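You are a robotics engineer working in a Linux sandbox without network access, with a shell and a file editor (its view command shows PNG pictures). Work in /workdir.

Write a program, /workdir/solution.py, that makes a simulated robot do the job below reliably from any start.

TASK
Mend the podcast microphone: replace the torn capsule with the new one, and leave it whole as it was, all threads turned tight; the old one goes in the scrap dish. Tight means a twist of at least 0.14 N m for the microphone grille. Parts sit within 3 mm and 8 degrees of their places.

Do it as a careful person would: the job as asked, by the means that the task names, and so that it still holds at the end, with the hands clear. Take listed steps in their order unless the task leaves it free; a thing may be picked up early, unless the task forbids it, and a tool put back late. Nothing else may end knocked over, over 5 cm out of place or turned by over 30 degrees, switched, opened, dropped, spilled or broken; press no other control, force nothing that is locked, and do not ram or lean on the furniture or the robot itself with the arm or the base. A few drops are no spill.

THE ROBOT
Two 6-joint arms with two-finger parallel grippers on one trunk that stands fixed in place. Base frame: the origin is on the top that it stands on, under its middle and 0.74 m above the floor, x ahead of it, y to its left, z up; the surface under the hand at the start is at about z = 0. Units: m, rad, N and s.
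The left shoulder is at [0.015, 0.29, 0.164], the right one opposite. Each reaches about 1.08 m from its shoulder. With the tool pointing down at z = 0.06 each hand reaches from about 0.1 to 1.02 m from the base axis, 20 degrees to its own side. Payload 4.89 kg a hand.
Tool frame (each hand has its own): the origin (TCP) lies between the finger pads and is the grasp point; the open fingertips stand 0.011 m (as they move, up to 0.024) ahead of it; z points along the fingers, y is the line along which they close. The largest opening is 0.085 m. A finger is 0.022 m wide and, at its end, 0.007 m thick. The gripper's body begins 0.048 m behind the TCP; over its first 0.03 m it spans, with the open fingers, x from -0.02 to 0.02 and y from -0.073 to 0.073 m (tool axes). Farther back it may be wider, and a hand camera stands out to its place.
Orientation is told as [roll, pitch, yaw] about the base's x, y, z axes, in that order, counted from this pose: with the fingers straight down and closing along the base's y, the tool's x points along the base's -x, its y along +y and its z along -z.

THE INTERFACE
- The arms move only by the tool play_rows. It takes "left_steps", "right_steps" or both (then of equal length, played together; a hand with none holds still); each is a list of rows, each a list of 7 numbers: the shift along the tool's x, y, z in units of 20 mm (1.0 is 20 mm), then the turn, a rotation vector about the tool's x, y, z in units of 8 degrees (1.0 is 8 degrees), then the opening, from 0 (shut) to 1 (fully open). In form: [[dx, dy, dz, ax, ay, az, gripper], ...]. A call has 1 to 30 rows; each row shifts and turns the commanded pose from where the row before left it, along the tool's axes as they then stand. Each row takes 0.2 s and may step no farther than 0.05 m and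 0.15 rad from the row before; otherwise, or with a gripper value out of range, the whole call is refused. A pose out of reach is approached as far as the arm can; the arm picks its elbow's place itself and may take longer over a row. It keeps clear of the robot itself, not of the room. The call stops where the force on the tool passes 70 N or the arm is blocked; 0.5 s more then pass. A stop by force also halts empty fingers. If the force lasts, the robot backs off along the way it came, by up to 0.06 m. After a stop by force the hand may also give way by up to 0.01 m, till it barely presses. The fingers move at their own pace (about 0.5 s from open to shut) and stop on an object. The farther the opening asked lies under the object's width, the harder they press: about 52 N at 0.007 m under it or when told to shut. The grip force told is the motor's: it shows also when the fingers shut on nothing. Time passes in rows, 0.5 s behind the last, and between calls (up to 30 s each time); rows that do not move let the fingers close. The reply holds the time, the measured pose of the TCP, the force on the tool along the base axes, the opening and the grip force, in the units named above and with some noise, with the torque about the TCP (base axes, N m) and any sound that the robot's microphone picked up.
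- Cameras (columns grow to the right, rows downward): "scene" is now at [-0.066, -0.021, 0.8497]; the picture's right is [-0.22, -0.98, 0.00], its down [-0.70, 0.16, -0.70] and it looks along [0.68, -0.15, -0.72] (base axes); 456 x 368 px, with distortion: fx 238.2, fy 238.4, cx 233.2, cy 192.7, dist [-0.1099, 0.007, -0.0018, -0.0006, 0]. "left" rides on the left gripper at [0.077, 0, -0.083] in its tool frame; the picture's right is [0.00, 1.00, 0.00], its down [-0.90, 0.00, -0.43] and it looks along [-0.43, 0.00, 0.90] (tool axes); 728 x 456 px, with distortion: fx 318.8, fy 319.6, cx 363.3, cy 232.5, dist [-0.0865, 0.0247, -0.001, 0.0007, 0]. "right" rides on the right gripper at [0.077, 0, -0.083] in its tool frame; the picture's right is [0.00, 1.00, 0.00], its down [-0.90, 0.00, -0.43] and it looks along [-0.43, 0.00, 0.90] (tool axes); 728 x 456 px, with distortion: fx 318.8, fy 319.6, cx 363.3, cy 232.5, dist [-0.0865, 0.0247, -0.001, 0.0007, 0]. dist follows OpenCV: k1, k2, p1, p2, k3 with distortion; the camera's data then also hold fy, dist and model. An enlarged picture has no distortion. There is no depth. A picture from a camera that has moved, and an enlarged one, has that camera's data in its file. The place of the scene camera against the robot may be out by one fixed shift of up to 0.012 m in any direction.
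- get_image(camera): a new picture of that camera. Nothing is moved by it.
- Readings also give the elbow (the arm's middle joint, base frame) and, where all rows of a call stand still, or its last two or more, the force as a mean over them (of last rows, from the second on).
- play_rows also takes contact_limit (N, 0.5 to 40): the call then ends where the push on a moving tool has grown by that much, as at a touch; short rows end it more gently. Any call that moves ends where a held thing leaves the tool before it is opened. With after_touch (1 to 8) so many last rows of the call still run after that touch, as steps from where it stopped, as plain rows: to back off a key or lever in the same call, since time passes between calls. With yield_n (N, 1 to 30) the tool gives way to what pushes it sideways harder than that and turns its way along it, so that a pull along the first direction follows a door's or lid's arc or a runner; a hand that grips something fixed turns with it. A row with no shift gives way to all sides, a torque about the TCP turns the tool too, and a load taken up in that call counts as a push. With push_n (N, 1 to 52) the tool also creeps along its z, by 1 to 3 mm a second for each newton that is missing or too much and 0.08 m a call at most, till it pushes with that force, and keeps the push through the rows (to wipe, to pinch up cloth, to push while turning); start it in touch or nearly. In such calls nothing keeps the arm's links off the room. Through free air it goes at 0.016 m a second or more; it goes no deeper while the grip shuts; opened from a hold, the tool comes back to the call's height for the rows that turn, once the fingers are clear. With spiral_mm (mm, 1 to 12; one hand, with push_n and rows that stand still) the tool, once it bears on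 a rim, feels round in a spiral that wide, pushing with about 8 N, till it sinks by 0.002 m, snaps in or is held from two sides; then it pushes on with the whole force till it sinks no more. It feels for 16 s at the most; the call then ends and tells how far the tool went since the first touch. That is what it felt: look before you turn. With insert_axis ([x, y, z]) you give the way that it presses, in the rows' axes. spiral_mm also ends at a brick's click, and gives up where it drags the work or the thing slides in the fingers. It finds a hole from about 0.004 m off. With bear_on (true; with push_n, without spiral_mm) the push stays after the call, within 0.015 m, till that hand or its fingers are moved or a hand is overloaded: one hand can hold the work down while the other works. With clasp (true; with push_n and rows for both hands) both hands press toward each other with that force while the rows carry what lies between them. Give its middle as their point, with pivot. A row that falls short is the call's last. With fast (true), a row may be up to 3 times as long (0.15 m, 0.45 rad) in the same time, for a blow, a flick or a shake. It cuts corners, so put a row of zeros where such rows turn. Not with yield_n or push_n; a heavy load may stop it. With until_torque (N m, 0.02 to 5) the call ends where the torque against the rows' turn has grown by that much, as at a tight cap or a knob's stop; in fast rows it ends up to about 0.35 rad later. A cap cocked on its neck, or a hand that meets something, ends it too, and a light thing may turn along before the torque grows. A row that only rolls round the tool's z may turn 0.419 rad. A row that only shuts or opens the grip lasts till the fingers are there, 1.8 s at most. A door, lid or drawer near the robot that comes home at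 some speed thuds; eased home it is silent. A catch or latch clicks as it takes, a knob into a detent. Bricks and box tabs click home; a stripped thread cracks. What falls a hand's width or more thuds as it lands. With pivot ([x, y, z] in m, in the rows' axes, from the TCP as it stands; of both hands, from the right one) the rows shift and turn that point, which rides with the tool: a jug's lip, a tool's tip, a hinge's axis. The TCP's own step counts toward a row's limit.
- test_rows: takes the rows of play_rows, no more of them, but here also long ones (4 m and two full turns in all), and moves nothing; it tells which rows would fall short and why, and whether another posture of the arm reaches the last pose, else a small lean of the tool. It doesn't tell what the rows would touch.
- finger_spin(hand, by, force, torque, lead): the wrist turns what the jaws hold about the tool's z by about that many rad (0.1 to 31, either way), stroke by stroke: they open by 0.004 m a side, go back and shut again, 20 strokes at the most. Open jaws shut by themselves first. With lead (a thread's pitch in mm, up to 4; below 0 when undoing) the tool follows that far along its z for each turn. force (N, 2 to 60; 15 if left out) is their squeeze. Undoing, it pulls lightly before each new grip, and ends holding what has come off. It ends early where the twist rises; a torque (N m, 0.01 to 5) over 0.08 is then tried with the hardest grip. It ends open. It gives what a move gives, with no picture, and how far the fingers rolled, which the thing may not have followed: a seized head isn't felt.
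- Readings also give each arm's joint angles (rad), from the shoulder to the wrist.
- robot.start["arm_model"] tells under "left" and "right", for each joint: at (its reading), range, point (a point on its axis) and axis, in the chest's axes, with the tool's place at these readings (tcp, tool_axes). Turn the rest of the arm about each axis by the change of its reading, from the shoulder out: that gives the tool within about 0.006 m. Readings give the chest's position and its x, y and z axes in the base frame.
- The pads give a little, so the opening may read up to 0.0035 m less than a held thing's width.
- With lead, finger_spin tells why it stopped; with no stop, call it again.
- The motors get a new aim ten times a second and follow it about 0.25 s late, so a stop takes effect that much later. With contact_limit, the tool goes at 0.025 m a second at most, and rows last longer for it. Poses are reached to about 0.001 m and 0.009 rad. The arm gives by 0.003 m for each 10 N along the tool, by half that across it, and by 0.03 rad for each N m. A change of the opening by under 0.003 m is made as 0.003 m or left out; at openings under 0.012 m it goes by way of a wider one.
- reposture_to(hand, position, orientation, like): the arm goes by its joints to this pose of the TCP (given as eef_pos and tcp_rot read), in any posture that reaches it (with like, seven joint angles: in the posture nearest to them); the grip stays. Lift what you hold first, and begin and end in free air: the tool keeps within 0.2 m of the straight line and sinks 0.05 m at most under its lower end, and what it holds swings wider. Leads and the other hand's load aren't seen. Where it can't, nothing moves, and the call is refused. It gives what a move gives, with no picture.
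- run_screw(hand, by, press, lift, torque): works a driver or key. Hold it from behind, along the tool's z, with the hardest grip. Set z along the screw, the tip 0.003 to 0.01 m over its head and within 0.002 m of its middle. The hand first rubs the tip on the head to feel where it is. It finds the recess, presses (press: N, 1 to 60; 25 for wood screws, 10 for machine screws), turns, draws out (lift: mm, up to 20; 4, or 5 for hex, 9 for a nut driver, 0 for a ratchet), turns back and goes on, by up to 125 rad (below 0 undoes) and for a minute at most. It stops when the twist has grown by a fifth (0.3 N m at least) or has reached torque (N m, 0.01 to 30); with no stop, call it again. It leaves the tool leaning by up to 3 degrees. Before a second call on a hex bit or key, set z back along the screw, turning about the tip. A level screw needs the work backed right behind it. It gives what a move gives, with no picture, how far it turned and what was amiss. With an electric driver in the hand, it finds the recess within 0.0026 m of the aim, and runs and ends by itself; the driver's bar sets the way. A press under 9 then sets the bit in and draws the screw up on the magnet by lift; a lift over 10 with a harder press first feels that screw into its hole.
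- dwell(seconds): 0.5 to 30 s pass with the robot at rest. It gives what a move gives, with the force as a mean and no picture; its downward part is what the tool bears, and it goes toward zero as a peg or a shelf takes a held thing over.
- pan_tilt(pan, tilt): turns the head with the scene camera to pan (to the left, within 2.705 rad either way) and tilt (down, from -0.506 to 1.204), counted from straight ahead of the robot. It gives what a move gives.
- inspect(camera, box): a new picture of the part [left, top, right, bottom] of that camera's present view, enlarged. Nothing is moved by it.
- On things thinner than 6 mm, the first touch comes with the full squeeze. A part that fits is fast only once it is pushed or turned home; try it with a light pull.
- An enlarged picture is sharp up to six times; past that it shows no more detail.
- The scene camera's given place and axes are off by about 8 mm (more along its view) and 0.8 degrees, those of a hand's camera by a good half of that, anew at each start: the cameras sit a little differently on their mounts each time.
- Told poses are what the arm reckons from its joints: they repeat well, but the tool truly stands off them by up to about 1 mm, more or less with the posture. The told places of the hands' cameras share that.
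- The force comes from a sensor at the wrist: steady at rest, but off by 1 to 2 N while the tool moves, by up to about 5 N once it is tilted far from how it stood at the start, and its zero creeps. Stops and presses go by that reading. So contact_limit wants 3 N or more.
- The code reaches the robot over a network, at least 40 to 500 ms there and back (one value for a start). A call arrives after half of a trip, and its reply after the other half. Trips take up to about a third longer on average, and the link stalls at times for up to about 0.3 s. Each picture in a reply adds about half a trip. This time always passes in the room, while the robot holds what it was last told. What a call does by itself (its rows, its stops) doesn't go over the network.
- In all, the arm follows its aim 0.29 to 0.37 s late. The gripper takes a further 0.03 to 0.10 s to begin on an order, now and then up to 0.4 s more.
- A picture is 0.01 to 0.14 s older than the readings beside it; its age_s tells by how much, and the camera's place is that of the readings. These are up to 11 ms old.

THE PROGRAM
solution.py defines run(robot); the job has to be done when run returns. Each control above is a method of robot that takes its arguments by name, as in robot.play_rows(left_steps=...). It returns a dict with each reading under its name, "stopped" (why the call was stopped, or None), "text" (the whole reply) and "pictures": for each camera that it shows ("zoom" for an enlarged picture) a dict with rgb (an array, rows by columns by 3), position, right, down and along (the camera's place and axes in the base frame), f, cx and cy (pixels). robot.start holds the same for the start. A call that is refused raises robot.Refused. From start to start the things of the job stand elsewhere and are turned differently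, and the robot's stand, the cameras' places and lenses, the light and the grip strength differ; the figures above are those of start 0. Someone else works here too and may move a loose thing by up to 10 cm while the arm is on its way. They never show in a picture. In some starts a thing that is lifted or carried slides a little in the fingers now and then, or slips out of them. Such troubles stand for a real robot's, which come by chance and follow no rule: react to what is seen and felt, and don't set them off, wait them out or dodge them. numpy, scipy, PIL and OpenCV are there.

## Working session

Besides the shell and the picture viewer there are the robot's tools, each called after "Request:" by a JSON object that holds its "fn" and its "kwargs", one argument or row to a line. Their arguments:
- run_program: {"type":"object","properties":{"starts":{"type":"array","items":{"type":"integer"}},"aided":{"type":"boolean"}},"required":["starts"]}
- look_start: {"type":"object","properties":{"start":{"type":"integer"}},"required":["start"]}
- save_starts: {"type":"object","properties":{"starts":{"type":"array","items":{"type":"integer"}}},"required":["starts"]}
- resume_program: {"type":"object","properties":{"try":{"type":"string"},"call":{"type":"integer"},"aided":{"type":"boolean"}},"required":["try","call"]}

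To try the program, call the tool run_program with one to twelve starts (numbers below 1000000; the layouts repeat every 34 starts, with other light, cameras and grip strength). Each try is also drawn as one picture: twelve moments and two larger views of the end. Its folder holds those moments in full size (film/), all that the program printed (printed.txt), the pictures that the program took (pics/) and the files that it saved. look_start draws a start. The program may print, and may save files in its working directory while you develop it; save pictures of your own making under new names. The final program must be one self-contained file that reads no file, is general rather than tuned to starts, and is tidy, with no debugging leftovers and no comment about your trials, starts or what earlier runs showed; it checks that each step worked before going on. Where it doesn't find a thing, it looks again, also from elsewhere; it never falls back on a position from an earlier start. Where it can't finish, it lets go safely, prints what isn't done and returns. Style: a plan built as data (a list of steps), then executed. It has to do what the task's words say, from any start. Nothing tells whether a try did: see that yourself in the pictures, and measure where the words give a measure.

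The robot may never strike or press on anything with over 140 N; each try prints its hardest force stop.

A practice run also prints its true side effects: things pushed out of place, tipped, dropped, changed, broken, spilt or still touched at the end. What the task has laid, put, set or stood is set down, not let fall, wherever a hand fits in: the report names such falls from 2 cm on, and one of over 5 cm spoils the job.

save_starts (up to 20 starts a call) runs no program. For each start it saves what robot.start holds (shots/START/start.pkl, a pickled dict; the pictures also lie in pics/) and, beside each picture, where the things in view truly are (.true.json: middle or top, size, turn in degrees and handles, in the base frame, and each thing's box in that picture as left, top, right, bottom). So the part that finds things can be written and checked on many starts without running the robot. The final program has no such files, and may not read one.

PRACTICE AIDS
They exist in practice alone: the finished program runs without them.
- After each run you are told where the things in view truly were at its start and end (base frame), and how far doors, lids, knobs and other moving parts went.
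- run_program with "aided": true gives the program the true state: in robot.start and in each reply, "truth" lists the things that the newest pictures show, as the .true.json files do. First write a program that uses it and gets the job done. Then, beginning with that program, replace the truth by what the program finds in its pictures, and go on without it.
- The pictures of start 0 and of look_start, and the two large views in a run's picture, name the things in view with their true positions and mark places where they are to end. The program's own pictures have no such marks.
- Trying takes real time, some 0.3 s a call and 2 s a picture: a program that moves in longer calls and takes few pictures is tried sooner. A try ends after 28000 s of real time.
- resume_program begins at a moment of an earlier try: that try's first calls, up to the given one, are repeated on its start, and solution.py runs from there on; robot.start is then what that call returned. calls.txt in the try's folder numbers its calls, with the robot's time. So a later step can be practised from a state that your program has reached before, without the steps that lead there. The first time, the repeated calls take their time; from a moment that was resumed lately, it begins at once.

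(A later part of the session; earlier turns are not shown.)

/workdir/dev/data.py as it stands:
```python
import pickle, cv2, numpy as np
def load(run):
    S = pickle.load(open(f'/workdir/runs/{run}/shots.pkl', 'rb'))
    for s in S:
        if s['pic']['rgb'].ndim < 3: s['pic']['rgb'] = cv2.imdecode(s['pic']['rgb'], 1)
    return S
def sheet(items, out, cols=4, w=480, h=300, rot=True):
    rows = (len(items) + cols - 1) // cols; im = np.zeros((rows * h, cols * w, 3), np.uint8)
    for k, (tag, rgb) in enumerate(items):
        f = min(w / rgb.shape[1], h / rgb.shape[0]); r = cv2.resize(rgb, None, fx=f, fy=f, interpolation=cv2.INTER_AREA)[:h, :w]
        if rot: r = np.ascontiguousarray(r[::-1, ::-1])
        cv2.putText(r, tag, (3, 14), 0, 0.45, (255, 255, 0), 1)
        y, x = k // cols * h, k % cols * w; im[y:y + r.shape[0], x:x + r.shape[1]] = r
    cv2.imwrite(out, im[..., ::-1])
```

```bash
cd /workdir; ls runs/015_start23; grep -v "settle\|truth start" runs/015_start23/log.txt | cut -c1-185 | grep -E "foam|pull|off t|hold|leaflet|tight|screwed|LOW|eased|push|touch"
```

```text
calls.txt
film
film.png
log.txt
pics
printed.txt
shots.pkl
solution.py
hold t34.8 l [0.5892, -0.0602, 0.0802] [0.0, -0.958, -1.394] F [2.3, -2.6, 5.8] T [0.61, 0.04, -0.09] w 0.0463 g 46.1  
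foam grip t38.0 r [0.5901, -0.0648, 0.17] [0.002, -0.002, 1.572] F [0.2, -0.2, 1.7] T [0.02, 0.05, 0.05] w 0.0571 g 15.6  
pull t39.7 r [0.5892, -0.0656, 0.1848] [0.003, 0.0, 1.572] F [-4.2, -1.8, -10.3] T [0.01, 0.21, 0.03] w 0.0576 g 15.5  
pull t41.4 r [0.5895, -0.0654, 0.2074] [0.002, -0.002, 1.57] F [-5.5, -1.2, -6.8] T [-0.09, 0.26, 0.03] w 0.0571 g 15.0  
pull t42.7 r [0.589, -0.0652, 0.2167] [0.002, -0.002, 1.572] F [0.2, -0.8, -20.1] T [-0.04, -0.27, 0.11] w 0.0571 g 15.3  
pull t44.0 r [0.5896, -0.0652, 0.2269] [0.0, -0.002, 1.571] F [-1.3, -1.4, -16.4] T [0.16, -0.17, -0.11] w 0.0571 g 15.4  
pull t46.2 r [0.5888, -0.0653, 0.2409] [0.002, -0.002, 1.571] F [0.1, -0.4, 0.1] T [0.06, 0.02, -0.01] w 0.0535 g 0.8  
off t49.6 r [0.5897, -0.0651, 0.2517] [0.002, -0.002, 1.571] F [0.5, 0.1, 0.2] T [-0.02, 0.08, -0.04] w 0.0444 g 3.1  
      truth off foam windscreen 55.8 foam windscreen [0.59, -0.065, 0.228] 91.0 0
      truth held foam windscreen 60.4 foam windscreen [0.45, -0.17, 0.049] 91.0 0
      truth scene take_off 68.2 foam windscreen [0.45, -0.17, 0.042] 91.0 0
hold t166.1 l [0.5882, -0.0612, 0.0786] [-0.003, -0.96, -1.4] F [-0.3, -4.6, 7.6] T [0.18, -0.07, 0.09] w 0.0463 g 46.4  
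pull t170.7 r [0.5887, -0.0654, 0.1675] [0.0, -0.003, 0.005] F [1.5, 1.2, -8.9] T [0.0, -0.03, 0.1] w 0.0288 g 46.6  
pull t172.2 r [0.5887, -0.0651, 0.1755] [0.0, -0.003, 0.003] F [0.6, -0.1, -2.1] T [-0.02, 0.07, -0.02] w 0.0288 g 46.3 pop 
pull t173.8 r [0.5888, -0.0652, 0.1794] [0.0, -0.003, 0.003] F [0.4, -0.0, -0.4] T [0.0, 0.07, -0.02] w 0.0288 g 46.4  
      truth dish 181.5 microphone leaflet [0.193, -0.117, 0.133] 86.0 0
touch t229.5 r [0.5833, -0.0654, 0.1693] [-0.003, -0.52, 0.017] F [0.1, -0.7, 3.2] T [0.13, 0.12, 0.07] w 0.0288 g 46.5  row 5 (right hand): the force on the tool changed by as muc
      truth side touch 229.5 new capsule [0.589, -0.066, 0.152] 91.0 0
push t231.3 r [0.5833, -0.0654, 0.1692] [-0.002, -0.523, 0.018] F [-0.4, -1.1, 7.7] T [0.14, 0.07, 0.07] w 0.0288 g 46.6  
push t232.8 r [0.5833, -0.0655, 0.1691] [0.002, -0.527, 0.016] F [-2.0, 0.2, 13.3] T [0.18, 0.18, 0.08] w 0.0288 g 46.9  
push t234.3 r [0.5833, -0.0653, 0.169] [0.0, -0.531, 0.016] F [-2.8, -2.4, 19.0] T [0.08, 0.12, 0.04] w 0.0288 g 46.9  
push t235.9 r [0.5834, -0.0654, 0.1688] [0.002, -0.534, 0.014] F [-3.3, -0.7, 23.0] T [0.13, 0.06, 0.06] w 0.0288 g 46.6  
push t237.4 r [0.5834, -0.0653, 0.1672] [0.002, -0.539, 0.015] F [-2.9, -2.6, 26.9] T [0.1, 0.03, 0.09] w 0.0288 g 47.0 snap 
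eased t238.9 r [0.5836, -0.0654, 0.1673] [0.0, -0.524, 0.017] F [-0.3, 2.0, 1.4] T [0.23, -0.04, 0.05] w 0.0288 g 47.0  
screwed t294.2 r [0.5882, -0.0659, 0.168] [0.002, -0.002, -2.449] F [0.4, 4.2, -1.5] T [0.01, 0.03, 0.01] w 0.0468 g 18.3  
screwed t309.9 r [0.5892, -0.0653, 0.1669] [0.0, 0.003, -2.445] F [3.6, 4.6, 0.1] T [-0.09, -0.21, 0.01] w 0.0473 g 27.4  
screwed t325.8 r [0.589, -0.0654, 0.1669] [0.003, 0.0, -2.449] F [0.4, -0.1, 0.8] T [0.03, 0.03, 0.03] w 0.0475 g 27.6  
screwed t340.8 r [0.589, -0.0658, 0.1671] [0.0, 0.005, -2.442] F [0.8, 3.2, 0.9] T [0.02, 0.0, 0.01] w 0.0473 g 27.2  
screwed t352.7 r [0.589, -0.0657, 0.1677] [0.002, -0.002, 2.751] F [0.3, -0.1, 0.2] T [0.0, 0.03, -0.15] w 0.0468 g 22.9  row 3 (right hand): the torque grew by the amount asked; th
tight t354.2 r [0.589, -0.0657, 0.1677] [0.002, -0.002, 2.721] F [0.0, -0.5, 0.5] T [0.01, -0.01, 0.13] w 0.0468 g 23.0  
tight t355.7 r [0.589, -0.0657, 0.1677] [0.002, -0.002, 2.672] F [0.3, -0.6, 0.2] T [0.06, 0.03, 0.14] w 0.0468 g 22.8  
tight t357.2 r [0.589, -0.0656, 0.1677] [0.002, -0.003, 2.623] F [0.1, -0.4, 0.5] T [0.0, -0.06, 0.19] w 0.0468 g 23.2  
tight t358.7 r [0.589, -0.0657, 0.1677] [0.002, -0.002, 2.573] F [0.4, -0.7, 0.2] T [0.05, 0.02, 0.2] w 0.0468 g 23.0  
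tight t360.2 r [0.5891, -0.0657, 0.1677] [0.002, -0.002, 2.522] F [-0.0, -0.6, 0.6] T [0.08, 0.0, 0.23] w 0.0468 g 22.9  
gripped foam windscreen t374.4 r [0.4498, -0.17, 0.0491] [0.0, 0.0, 0.002] F [-0.4, -0.2, 2.4] T [0.0, 0.03, -0.01] w 0.0449 g 2.4  
      truth carry foam windscreen 378.8 foam windscreen [0.589, -0.066, 0.238] 91.0 0
      truth side foam windscreen 381.8 foam windscreen [0.589, -0.066, 0.223] 91.0 0
aligned foam windscreen t381.8 r [0.5891, -0.0657, 0.2304] [0.0, -0.002, 0.002] F [0.6, -0.8, 0.3] T [0.1, 0.1, -0.02] w 0.0449 g 2.5  
foam on t384.2 r [0.5895, -0.0655, 0.2209] [0.0, -0.002, 0.002] F [-0.6, -0.8, 5.4] T [0.04, 0.04, -0.01] w 0.0451 g 4.3  
eased t386.0 r [0.5896, -0.0655, 0.2206] [0.0, 0.0, 0.002] F [0.3, -0.5, 0.8] T [0.05, 0.05, -0.01] w 0.0547 g 1.3  
foam on t388.1 r [0.5894, -0.0657, 0.202] [0.0, -0.005, 0.002] F [-0.6, -1.3, 10.3] T [0.03, -0.03, -0.03] w 0.0583 g 14.4  
foam on t390.2 r [0.5893, -0.0654, 0.1944] [0.003, -0.009, 0.002] F [-7.2, -3.5, 36.1] T [-0.11, 0.01, 0.02] w 0.0593 g 21.2  
      truth side done foam windscreen 394.2 foam windscreen [0.591, -0.066, 0.199] 99.0 6
{'name': 'foam windscreen', 'centre': [0.591, -0.066, 0.199], 'size': [0.06, 0.06, 0.064], 'yaw': 99.0, 'tilt': 6, 'foot_top_z': [0.164, 0.235]} 91.0
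```

```bash
cd /workdir; tail -12 runs/015_start23/calls.txt; python3 - <<'EOF'
import sys; sys.path.insert(0,'/workdir/dev')
from data import *
S=load('015_start23')
keep=['side done foam windscreen','side foam windscreen','held foam windscreen','top held','dish near','dish after','fetch new','held new','side new capsule','own new capsule','side touch','off foam windscreen']
sheet([(s['tag'],s['pic']['rgb']) for k in keep for s in S if s['tag']==k][:12],'/tmp/a.png',cols=4,w=440,h=275)
EOF
```

```text
247 380.5 s play_rows
248 381.8 s play_rows
249 382.0 s inspect
250 382.4 s inspect
251 384.2 s play_rows
252 386.0 s play_rows
253 388.1 s play_rows
254 390.2 s play_rows
255 392.7 s play_rows
256 394.2 s play_rows
257 394.5 s inspect
258 394.9 s get_image
```

View /tmp/a.png

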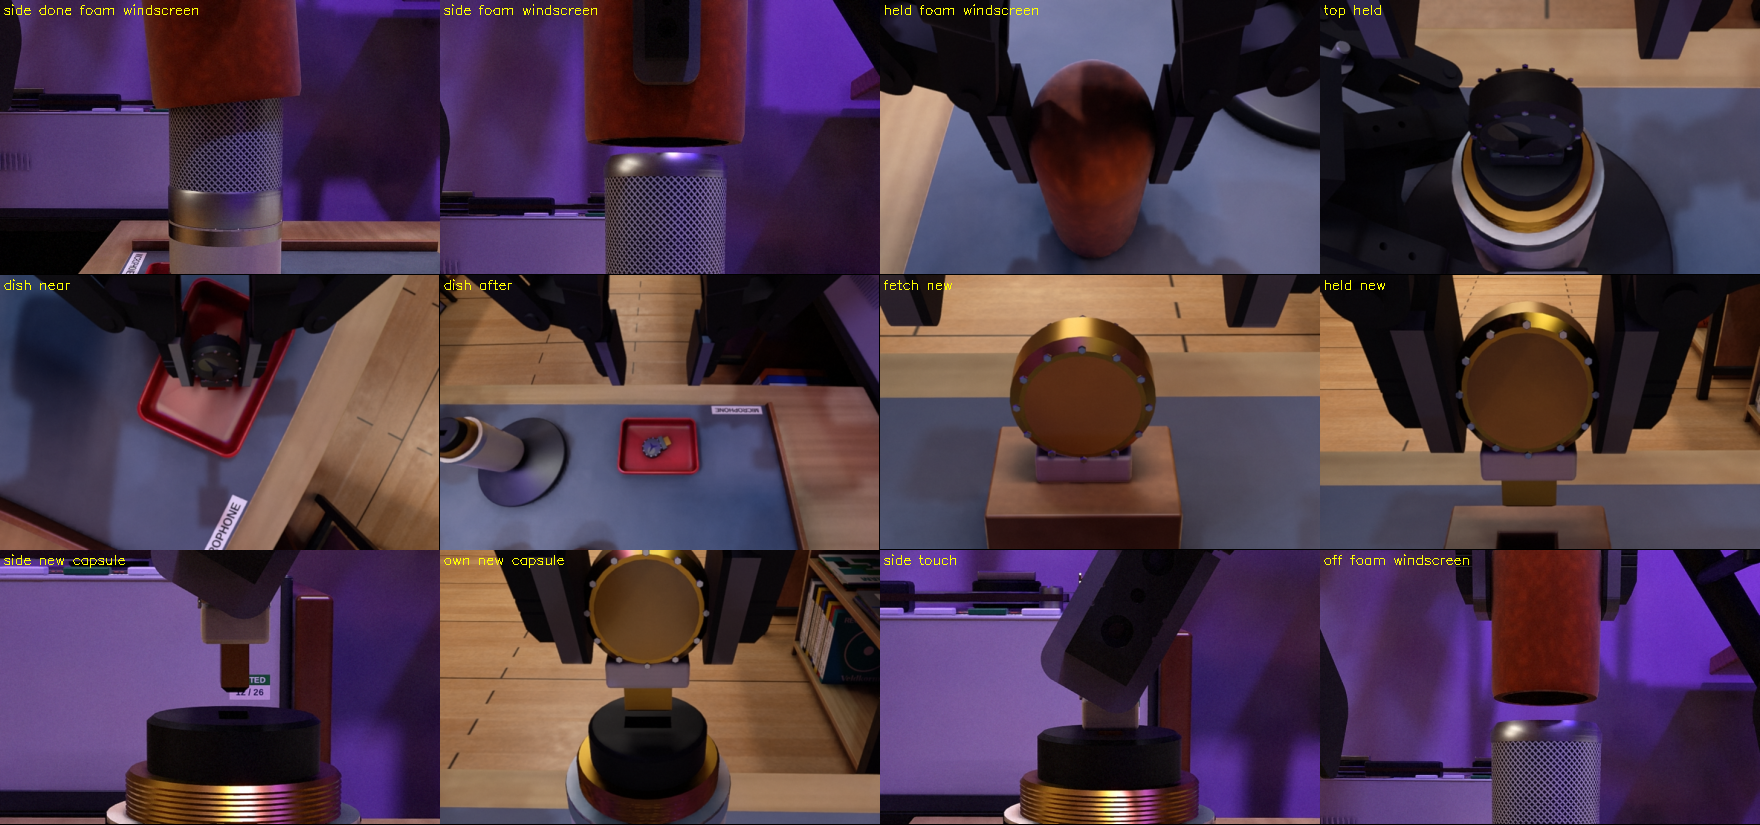

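```bash
cd /workdir; ls; ls dev runs; cat dev/a2.py
```

```text
dev
pics
runs
shots
solution.py
start0
dev:
a1.py
a2.py
com.py
data.py
e1.py
e2.py
e3.py
e4.py
e5.py
e6.py
e7.py
e8.py
kin.py
lib0.py
mont.py

runs:
002_start1
004_start1
005_start1
006_start1
007_start1
008_start1
008_start14
009_start1
010_start1
011_start1
012_start17
012_start2
012_start20
012_start3
012_start6
012_start7
013_start23
013_start24
013_start7
014_start0
014_start10
014_start11
014_start12
014_start23
014_start24
014_start4
014_start5
014_start6
014_start7
014_start8
014_start9
015_start23
import numpy as np, cv2, pickle, time
from scipy.spatial.transform import Rotation
DOWN = np.diag([-1.0, 1.0, -1.0]); UP = np.array([0, 0, 1.0]); FLAT = np.array([1, 1, 0.0])
def pose(yaw=0.0, pitch=0.0, roll=0.0): return Rotation.from_euler('xyz', [roll, pitch, yaw]).as_matrix() @ DOWN
rad = np.radians
class Trouble(Exception): pass
class Lost(Exception): pass
class Arm:
    def __init__(s, st, side):
        s.st, s.side = st, side; s.opening = min(0.085, s.read('gripper_width')); s.sync(); s.load = None
    def read(s, k): return s.st['last'][f'{s.side}_{k}']
    @property
    def pos(s): return np.array(s.read('eef_pos'))
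    @property
    def rot(s): r, p, y = s.read('tcp_rot'); return pose(y, p, r)
    @property
    def force(s): return np.array(s.st['last'].get(s.side + '_mean force', s.read('contact_force')))
    def sync(s): s.p, s.R = s.pos, s.rot
    def show(s, tag=''):
        o = s.st['last']; h = s.side
        print(f"{tag} t{o['time']} {h[0]}", o[h + '_eef_pos'], o[h + '_tcp_rot'], 'F', s.force.round(1).tolist(), 'T', o[h + '_torque'], 'w', o[h + '_gripper_width'], 'g', o[h + '_gripper_force'], o.get('heard', ''), (o['stopped'] or '')[11:70])
    def play(s, poses, still=0, **k):
        rows, p, R = [], s.p, s.R
        for q, Q in poses:
            rows.append([*(R.T @ (q - p) / 0.02), *(Rotation.from_matrix(R.T @ Q).as_rotvec() / rad(8)), s.opening / 0.085]); p, R = q, Q
        rows += [[0] * 6 + [s.opening / 0.085]] * still
        rows = np.array(rows).tolist()
        for i in range(0, len(rows), 30):
            o = s.st['last'] = s.st['robot'].play_rows(**{s.side + '_steps': rows[i:i + 30]}, **k)
            if o.get('heard'): s.show('HEARD')
            if o['stopped']:
                s.sync(); return o['stopped']
        s.p, s.R = p, R
    def line(s, p0, R0, p1, R1, step):
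        rv = Rotation.from_matrix(R0.T @ R1).as_rotvec()
        n = max(1, int(np.ceil(max(np.linalg.norm(p1 - p0) / step, np.linalg.norm(rv) / 0.14))))
        return [(p0 + (p1 - p0) * i / n, R0 @ Rotation.from_rotvec(rv * i / n).as_matrix()) for i in range(1, n + 1)]
    def move(s, *pts, R=None, step=0.04, opening=None, still=0, **k):
        if opening is not None: s.opening = opening
        poses, p, Q = [], s.p, s.R
        for q in pts:
            q = np.array(q, float); poses += s.line(p, Q, q, Q if R is None else R, step); p, Q = poses[-1]
        return s.play(poses, still, **k)
    def go(s, *pts, **k):
        for q in pts:
            for i in range(3):
                stop = s.move(q, **k)
                if stop: s.show('STOP')
                if stop and 'left the tool' not in stop: raise Trouble(stop)
                if s.load: s.st['check'](stop)
                if not stop: break
    def settle(s, p, R=None, **k):
        R = s.R if R is None else R
        s.go(p, R=R, still=1, **k)
        e, a = np.linalg.norm(s.pos - p), Rotation.from_matrix(s.rot @ R.T).magnitude()
        if e > 0.0006 or a > 0.006:
            s.sync(); s.go(p, R=R, still=1); print('   settle', round(e, 4), round(a, 4), '->', round(np.linalg.norm(s.pos - p), 4), round(Rotation.from_matrix(s.rot @ R.T).magnitude(), 4))
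    def shift(s, dz, **k): return s.move(s.p + UP * dz, **k)
    def grip(s, w): s.opening = w; return s.play([], 1)
    def turn(s, a, dz=0, step=0.4, still=0, about=None, **k):
        n = int(np.ceil(abs(a) / step)); c = s.p if about is None else about; Q = [Rotation.from_rotvec(UP * a * i / n).as_matrix() for i in range(n + 1)]
        return s.play([(c + Q[i] @ (s.p - c) + UP * dz * i / n, Q[i] @ s.R) for i in range(1, n + 1)], still, **k)

FOAM, GRILLE, SCREEN, OLD, NEW, MIC, DISH = 'foam windscreen', 'microphone grille', 'inner pop screen', 'torn capsule', 'new capsule', 'podcast microphone', 'scrap dish'
#            seat foot, TCP over foot, open, hold, top under it
PART = {FOAM: (0.132, 0.038, 0.076, 0.044, 0.186), GRILLE: (0.120, 0.045, 0.062, 0.042, 0.178), SCREEN: (0.128, 0.038, 0.054, 0.034, 0.172)}
LOG = open('log.txt', 'w', buffering=1); say = print
def print(*a): say(*a, file=LOG)
def run(robot):
    st = {'robot': robot, 'last': robot.start}
    R, L = Arm(st, 'right'), Arm(st, 'left')
    known = {}; shots = []
    def note(o, tag):
        o = {'truth': [t for t in o['truth'] if 'reel' not in t['name']]}
        for t in o['truth']:
            if 'centre' not in t or 'size' not in t: continue
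            k = known.get(t['name'])
            if k is None or np.abs(np.subtract(k['centre'], t['centre'])).max() > 0.0015 or abs(k['tilt'] - t['tilt']) > 1 or abs(k['yaw'] - t['yaw']) > 3:
                print('      truth', tag, st['last']['time'], t['name'], t['centre'], t['yaw'], t['tilt'])
            known[t['name']] = t
    def look(arm, tag, p=None, half=None):
        if p is None: o = robot.get_image(camera=arm.side); pic = o['pictures'][arm.side]
        else:
            Q = arm.rot; c = arm.pos + Q @ [0.077, 0, -0.083]
            q = np.array([[0, 1, 0], [-0.9035, 0, -0.4286], [-0.4286, 0, 0.9035]]) @ Q.T @ (np.array(p) - c)
            u, v, hh = 363 + 319 * q[0] / q[2], 232 + 319 * q[1] / q[2], 319 * half / q[2]
            o = robot.inspect(camera=arm.side, box=[int(x) for x in (max(0, u - hh * 1.6), max(0, v - hh), min(728, u + hh * 1.6), min(456, v + hh))]); pic = o['pictures']['zoom']
        note(o, tag)
        shots.append(dict(tag=tag, side=arm.side, pic={**pic, 'rgb': cv2.imencode('.png', pic['rgb'])[1]}, truth=o['truth'], known=dict(known), tools={a.side: (a.pos, a.rot, a.read('gripper_width')) for a in (R, L)}))
    def scene(tag): note(robot.get_image(camera='scene'), 'scene ' + tag)
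    def check(stop):
        if R.load == FOAM:
            if stop or R.read('gripper_force') < 0.8:
                look(R, 'foam check')
                if np.linalg.norm(known[FOAM]['centre'] - R.pos) > 0.03: raise Lost()
        elif R.read('gripper_width') < max(R.opening + 0.002, 0.02): raise Lost()
    st['check'] = check
    def xy(n): return np.array(known[n]['centre']) * FLAT
    def M(): return xy(MIC)
    def on_mic(n): return np.linalg.norm(xy(n) - M()) < 0.008 and known[n]['centre'][2] > 0.14
    note(robot.start, 'start'); scene('start')
    RO = pose(rad(-90), rad(-55))
    def observe():
        p = M() + [0, 0.25, 0.165] - RO @ [0.077, 0, -0.083]
        if np.linalg.norm(p - L.p) > 0.012: L.go(p, R=RO, opening=0.085, still=1)
    def standby(): L.go(M() + [0.05, 0.24, 0.48], R=RO)
    RH = pose(rad(-80), rad(-55))
    def steady():
        H = M() + UP * 0.08 - RH[:, 2] * FLAT * 0.005
        L.go(H - RH[:, 2] * 0.07, R=RH, opening=0.07); L.go(H, step=0.02); L.grip(0.0); L.shift(-0.002); L.show('hold')
    def let_go(): L.opening = 0.075; L.sync(); L.play([], 1); L.go(L.p - RH[:, 2] * 0.07); observe()
    def hover(z, tag, half=0.07, Q=pose(), **k):
        for i in range(3):
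            m = M(); R.settle(m + UP * z, R=Q, **k); look(R, tag, m + UP * 0.13, half)
            if np.linalg.norm(M() - m) < 0.005: return
    def fetch(name):
        foot, over, opening, hold, under = PART[name]
        for i in range(3):
            P = xy(name); R.go(P + UP * R.p[2], R=pose(), opening=opening); R.settle(P + UP * (0.01 + over + 0.07))
            look(R, 'fetch ' + name, known[name]['centre'], 0.05)
            if np.linalg.norm(xy(name) - P) < 0.005: break
        if known[name]['tilt'] > 10: raise Trouble(name + ' lies')
        R.go(xy(name) + UP * (known[name]['foot_top_z'][0] + over), step=0.02); R.grip(hold); R.load = name; R.show('gripped ' + name)
    def free(name):
        foot, over, opening, hold, under = PART[name]
        hover(under + 0.055, 'top ' + name, opening=opening, Q=pose(rad(90) if name == FOAM else 0)); look(L, 'side on ' + name, M() + UP * 0.15, 0.055)
        if name == FOAM: steady()
        R.go(M() + UP * (known[name]['foot_top_z'][0] + over), step=0.02)
        if name == FOAM:
            R.grip(0.053); R.show('foam grip')
            for i in range(8):
                R.shift(0.021 if i < 2 else 0.01, step=0.0055); R.show('pull')
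                if R.read('gripper_force') < 4: break
            R.grip(0.044); R.shift(0.01); R.show('off'); let_go()
        elif name == GRILLE:
            R.turn(-2.45)
            for k in range(7):
                R.grip(hold); R.turn(5.5, 0.00087); R.shift(0.002, still=2); R.show('unscrew')
                if R.force[2] > -2.5: break
                R.opening = 0.058; R.shift(-0.002); R.turn(-5.5)
        else: R.grip(hold); R.show('screen')
        R.load = name
        R.go(M() + UP * max(R.p[2], under + over + 0.014), step=0.012); look(L, 'off ' + name, M() + UP * (under + 0.01), 0.055)
        if known[name]['foot_top_z'][0] < under + 0.006:
            print('LOW', known[name]['foot_top_z']); R.go(R.p + UP * (under + 0.012 - known[name]['foot_top_z'][0]), step=0.012)
        if name == GRILLE: R.turn(-R.read('tcp_rot')[2] % -(2 * np.pi))
    def take_off(name, spot):
        foot, over, opening, hold, under = PART[name]
        free(name)
        R.go(spot + UP * R.p[2], step=0.03); R.go(spot + UP * (0.01 + over + 0.025), step=0.03)
        look(R, 'held ' + name, R.pos + UP * -0.005, 0.05)
        R.shift(-0.045, step=0.01, contact_limit=3); R.show('parked'); R.load = None
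        R.grip(opening); R.go(spot + UP * 0.12); R.go(spot + UP * 0.24, R=pose())
    def align(name, zfoot, half, Q=pose(), z=0.245):
        m = M(); R.go(R.p * FLAT + UP * z, step=0.03); R.go(m + UP * z, R=Q, step=0.03); observe()
        look(R, 'carry ' + name)
        k = known[name]; R.settle(R.pos + M() - xy(name) + UP * (zfoot - k['foot_top_z'][0]), step=0.02)
        look(L, 'side ' + name, M() + UP * (zfoot - 0.003), half); look(R, 'own ' + name, M() + UP * (zfoot + 0.005), half + 0.012)
        R.show('aligned ' + name); R.load = None
    def survey():
        standby(); R.settle(M() + UP * 0.33, R=pose()); look(R, 'survey')
        hover(0.25, 'cal')
        for yaw in (-120, 120):
            R.turn(rad(yaw) - R.read('tcp_rot')[2], still=1); look(R, 'cal', M() + UP * 0.13, 0.075)
        R.turn(-rad(120)); observe(); look(L, 'side whole', M() + UP * 0.11, 0.1)
    def scrap():
        if on_mic(OLD):
            hover(0.22, 'top old', 0.06, opening=0.042); look(L, 'side old0', M() + UP * 0.145, 0.035)
            steady()
            look(R, 'top held', M() + UP * 0.14, 0.04)
            yaw = rad(known[OLD]['yaw'] - 90)
            R.go(xy(OLD) + UP * 0.1675, R=pose(yaw), opening=0.04, step=0.02); R.grip(0.0); R.show('old')
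            for i in range(12):
                R.shift(0.004, still=2); R.show('pull')
                if R.pos[2] > 0.176: break
            R.shift(0.02); let_go()
        else: raise Trouble('old is down')
        R.load = OLD
        RD = pose(rad(115), rad(30)); print('lean', RD[:, 2])
        for i in range(3):
            P = xy(DISH); R.go(P + UP * R.p[2], step=0.03); look(R, 'dish')
            if np.linalg.norm(P - xy(DISH)) < 0.005: break
        tip = P + [0.006, -0.012, 0.014]
        R.go(tip + UP * 0.1 - RD[:, 2] * 0.0385, R=RD, step=0.03); R.go(tip + UP * 0.02 - RD[:, 2] * 0.0385, step=0.03); look(R, 'dish near')
        R.shift(-0.035, step=0.01, contact_limit=3); R.show('scrapped'); R.load = None
        R.grip(0.038); R.go(R.p - RD[:, 2] * 0.02 + UP * 0.02); R.go(P + UP * 0.22, R=pose()); look(R, 'dish after')
    def plug():
        standby()
        hover(0.2, 'top empty', 0.06, opening=0.044); look(R, 'slot', M() + UP * 0.132, 0.028)
        yaw = rad(known[MIC]['yaw'] - 90); RC = pose(0, rad(-30))
        for i in range(3):
            P = xy(NEW)
            if i == 0: R.go(M() + [-0.02, 0.11, 0.2], R=RC); R.go(M() + [-0.02, 0.125, 0.14])
            R.settle(P + UP * 0.0515 - RC[:, 2] * 0.06)
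            look(R, 'fetch new', known[NEW]['centre'], 0.03)
            if np.linalg.norm(xy(NEW) - P) < 0.005: break
        if known[NEW]['tilt'] > 10 or known[NEW]['centre'][2] < 0.04: raise Trouble('new lies')
        R.go(xy(NEW) + UP * 0.0515 - RC[:, 2] * 0.012, step=0.015); R.grip(0.0); R.show('gripped new'); R.load = NEW
        R.go(R.p + UP * 0.02, step=0.01); look(R, 'held new', known[NEW]['centre'] + UP * 0.02, 0.03)
        R.go(M() + [-0.01, 0.115, 0.13], M() + [-0.01, 0.10, 0.2], step=0.03)
        align(NEW, 0.143, 0.025, pose(yaw, rad(-30)), 0.2)
        R.shift(-0.02, step=0.004, contact_limit=5); R.show('touch'); look(L, 'side touch', M() + UP * 0.145, 0.03)
        for i in range(10):
            R.shift(-0.003, still=2); R.show('push')
            if st['last'].get('heard') or R.force[2] > 48: break
        R.move(R.pos + UP * 0.001 - (R.pos - R.p) * FLAT, still=2); R.show('eased')
        R.shift(0.002, still=2); R.show('tug'); R.shift(-0.002); R.grip(0.044); R.go(R.p - R.R[:, 2] * 0.04); R.go(M() + UP * 0.22, R=pose(), still=1)
        look(L, 'side new0', M() + UP * 0.145, 0.035); look(R, 'top new', M() + UP * 0.13, 0.06); print(known[NEW])
    def put_on(name):
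        foot, over, opening, hold, under = PART[name]
        fetch(name); align(name, under + 0.006, 0.05)
        if name == FOAM:
            R.shift(-0.012, step=0.004); R.show('foam on'); R.grip(0.0548); R.show('eased')
            for i in range(4):
                R.move(R.p * FLAT + UP * max(R.p[2] - 0.02, foot + over - 0.006), step=0.005, still=2); R.show('foam on')
                if R.force[2] > 20 or R.p[2] < foot + over - 0.005: break
        else:
            R.shift(-0.07, step=0.005, contact_limit=4); R.show(name + ' on')
        if name == GRILLE:
            look(L, 'side grille on', M() + UP * 0.14, 0.035); print(known[GRILLE])
            for k in range(7):
                R.shift(-0.005, step=0.002, contact_limit=4); R.show('pressed')
                a = -2.45 if k == 0 else -5.4
                stop = R.turn(a, a * 0.00016, step=0.3, until_torque=0.1, about=M()); R.show('screwed')
                if stop: break
                R.grip(0.058); R.turn(2.95 - R.read('tcp_rot')[2]); R.settle(M() + UP * 0.167, pose(2.95)); R.grip(0.041)
            if R.read('tcp_rot')[2] < -1.8:
                R.grip(0.058); R.turn(2.0); R.grip(0.041)
            for k in range(14):
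                R.turn(-0.05, still=2); R.show('tight')
                if R.read('torque')[2] > 0.22 and k: break
            R.grip(opening); R.shift(0.07); R.turn(-R.read('tcp_rot')[2] - 1e-3, still=1)
        else: R.grip(opening); R.go(M() + UP * 0.24, still=1)
        look(L, 'side done ' + name, M() + UP * 0.15, 0.055); print(known[name], known[MIC]['yaw'])
    m0 = M()
    plan = [(survey,), (take_off, FOAM, m0 + [-0.14, -0.105, 0]), (take_off, GRILLE, m0 + [-0.14, 0, 0]), (take_off, SCREEN, m0 + [-0.14, 0.105, 0]), (scrap,), (plug,), (put_on, SCREEN), (put_on, GRILLE), (put_on, FOAM)]
    events = []
    try:
        for f, *a in plan:
            for attempt in range(3):
                try: f(*a); scene(f.__name__); break
                except Lost:
                    name, R.load = R.load, None; R.show('LOST ' + name); at = R.pos; t = st['last']['time']
                    robot.dwell(seconds=2); R.opening = 0.07; R.go(R.p * FLAT + UP * 0.26, still=1); look(R, 'lost'); look(L, 'lost'); scene('lost')
                    events.append((f.__name__, name, t, at.tolist(), known[name]['centre'], known[name]['tilt']))
                    if f is take_off and not on_mic(name): break
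    except Trouble as e:
        events.append(str(e)); robot.dwell(seconds=2); look(R, 'trouble'); scene('trouble')
    finally: pickle.dump(shots, open('shots.pkl', 'wb')); say('EVENTS', events); print('EVENTS', events)
```

```bash
cd /workdir; cat dev/data.py dev/mont.py dev/kin.py /tmp/k2.py
```

```text
import pickle, cv2, numpy as np
def load(run):
    S = pickle.load(open(f'/workdir/runs/{run}/shots.pkl', 'rb'))
    for s in S:
        if s['pic']['rgb'].ndim < 3: s['pic']['rgb'] = cv2.imdecode(s['pic']['rgb'], 1)
    return S
def sheet(items, out, cols=4, w=480, h=300, rot=True):
    rows = (len(items) + cols - 1) // cols; im = np.zeros((rows * h, cols * w, 3), np.uint8)
    for k, (tag, rgb) in enumerate(items):
        f = min(w / rgb.shape[1], h / rgb.shape[0]); r = cv2.resize(rgb, None, fx=f, fy=f, interpolation=cv2.INTER_AREA)[:h, :w]
        if rot: r = np.ascontiguousarray(r[::-1, ::-1])
        cv2.putText(r, tag, (3, 14), 0, 0.45, (255, 255, 0), 1)
        y, x = k // cols * h, k % cols * w; im[y:y + r.shape[0], x:x + r.shape[1]] = r
    cv2.imwrite(out, im[..., ::-1])
import sys
from PIL import Image, ImageDraw
# usage: mont.py out cols [r] files...
out, cols = sys.argv[1], int(sys.argv[2]); fs = sys.argv[3:]
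rot = False; sc = 1.0
while fs and (fs[0] == 'r' or fs[0].startswith('s=')):
    if fs[0] == 'r': rot = True
    else: sc = float(fs[0][2:])
    fs = fs[1:]
ims = [Image.open(f).convert('RGB') for f in fs]
if rot: ims = [i.rotate(180) for i in ims]
if sc != 1: ims = [i.resize((int(i.width*sc), int(i.height*sc)), Image.LANCZOS) for i in ims]
W = max(i.width for i in ims); H = max(i.height for i in ims)
im = Image.new('RGB', (W * cols, H * ((len(ims) + cols - 1) // cols)))
for k, i in enumerate(ims):
    im.paste(i, (W * (k % cols), H * (k // cols)))
    ImageDraw.Draw(im).text((W * (k % cols) + 3, H * (k // cols) + 3), '/'.join(fs[k].split('/')[-3::2]), fill=(255, 255, 0))
im.save(out)
import pickle, json, glob, numpy as np
from scipy.spatial.transform import Rotation
from scipy.optimize import least_squares
DOWN = np.diag([-1.0, 1.0, -1.0])
def pose(yaw=0.0, pitch=0.0, roll=0.0): return Rotation.from_euler('xyz', [roll, pitch, yaw]).as_matrix() @ DOWN
def layout(n):
    s = pickle.load(open(f'/workdir/shots/{n}/start.pkl', 'rb')); T = {}
    for f in glob.glob(f'/workdir/shots/{n}/pics/*.true.json'):
        j = json.load(open(f)); j = j if isinstance(j, list) else j.get('things', j)
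        for t in j: T[t['name']] = t
    return s, T
class Kin:
    def __init__(s, st, side):
        m = st['arm_model'][side]; s.at = np.array(m['at']); s.ax = np.array(m['axis']); s.pt = np.array(m['point']); s.tcp = np.array(m['tcp']); s.R0 = np.array(m['tool_axes']).T
        s.c = np.array(st['chest position']); s.side = side
    def fk(s, q):
        R, t = np.eye(3), np.zeros(3); pts = []; axs = []
        for i in range(7):
            pts.append(R @ s.pt[i] + t + s.c); axs.append(R @ s.ax[i])
            Q = Rotation.from_rotvec(s.ax[i] * (q[i] - s.at[i])).as_matrix()
            t = t + R @ (s.pt[i] - Q @ s.pt[i]); R = R @ Q
        return R @ s.tcp + t + s.c, R @ s.R0, np.array(pts), np.array(axs)
    def ik(s, p, R, q0=None):
        q0 = s.at if q0 is None else q0
        def f(q):
            a, B, _, _ = s.fk(q); return np.r_[a - p, 0.3 * Rotation.from_matrix(B @ R.T).as_rotvec(), 1e-4 * (q - q0)]
        r = least_squares(f, q0); return r.x
    def balls(s, q):
        _, _, P, A = s.fk(q); n = (P[1] - P[0]); n /= np.linalg.norm(n)
        house = [P[0] + n * d for d in np.linspace(0, 0.15, 6)]
        elbow_in = P[3] + n * ((P[1] - P[3]) @ n)
        upper = list(np.linspace(P[1], elbow_in, 12))
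        return np.array(house), np.array(upper)
def clearance(balls, leaf, r=0.06):
    c = np.array(leaf['centre']); sz = np.array(leaf['size']); a = np.radians(leaf['yaw'])
    d = (balls - c) @ Rotation.from_euler('z', a).as_matrix()
    return (np.linalg.norm(np.maximum(np.abs(d) - sz / 2, 0), axis=1) - r).min()
if __name__ == '__main__':
    for n in range(34):
        s, T = layout(n); l = T.get('microphone leaflet'); m = T.get('podcast microphone') or T.get('foam windscreen')
        out = [n, m['centre'][:2], l and (l['centre'], l['size'], l['yaw']), np.round(s['chest position'], 3).tolist()]
        for side in ('right', 'left'):
            k = Kin(s, side); out += [round(k.at[0], 2), l and round(clearance(k.balls(k.at)[0], l), 3)]
        print(*out)
import sys; sys.path.insert(0,'/workdir/dev')
from kin import *
np.set_printoptions(precision=3,suppress=True,linewidth=200); rad=np.radians
extra={3:(0.213,-0.083,89),7:(0.204,-0.089,98),20:(0.181,-0.002,93)}
def board(x,y,yaw):
    P=np.array([[0.096-0.153*t,v,0.265*t] for t in np.linspace(0,1,25) for v in np.linspace(-0.21,0.21,43)])
    return P@Rotation.from_euler('z',rad(yaw-90)).as_matrix().T+[x,y,0]
def clear(k,p,R,B):
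    q=k.ik(np.array(p,float),R); h,u=k.balls(q); u=np.linspace(u[0],u[-1],40)
    return min(np.linalg.norm(b[:,None]-B,axis=2).min()-r for b,r in ((h,0.06),(u,0.05)))
def get(n):
    s,T=layout(n); l=T.get('microphone leaflet'); l=(l['centre'][0],l['centre'][1],l['yaw']) if l else extra.get(n)
    return np.array(T['foam windscreen']['centre'])*[1,1,0],board(*l),Kin(s,'right'),Kin(s,'left')
def lean(a,az): return Rotation.from_rotvec(rad(a)*np.array([-np.sin(rad(az)),np.cos(rad(az)),0])).as_matrix()
if __name__=='__main__':
    L=[get(n) for n in (6,23,17,29,7)]
    print('dish: rows lean, cols azimuth of the wrist 90..180')
    for a in (0,20,30,40,50,60):
        print(a,np.array([min(clear(kr,M+[0.02,-0.2,0.05],lean(a,az)@pose(),B) for M,B,kr,kl in L) for az in (90,105,120,135,150,165,180)]))
    print('capsule')
    for a in (0,15,20,25,30,40):
        print(a,np.array([min(clear(kr,M+[0.03,0.2,0.06],lean(a,az)@pose(),B) for M,B,kr,kl in L) for az in (135,160,180,200,225)]))
    print('mic',[round(min(clear(kr,M+[0,0,z],pose(),B) for M,B,kr,kl in L),3) for z in (0.166,0.25,0.33)], 'leaning',round(min(clear(kr,M+[0,0,0.166],pose(0,rad(-20)),B) for M,B,kr,kl in L),3))
    print('park rows dx, cols dy -0.15..0.2')
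    for dx in (-0.09,-0.11,-0.13,-0.15,-0.18):
        print(dx,np.array([min(clear(kr,M+[dx,dy,0.05],pose(),B) for M,B,kr,kl in L) for dy in np.arange(-0.15,0.21,0.05)]))
    L=[get(n) for n in (24,20,14)]
    print('holder rows lean, cols azimuth 60..135')
    for a in (45,55,65,75):
        print(a,np.array([min(clear(kl,M+[0,0,0.085],pose(rad(az-180),rad(-a)),B) for M,B,kr,kl in L) for az in (60,75,90,105,120,135)]))
```

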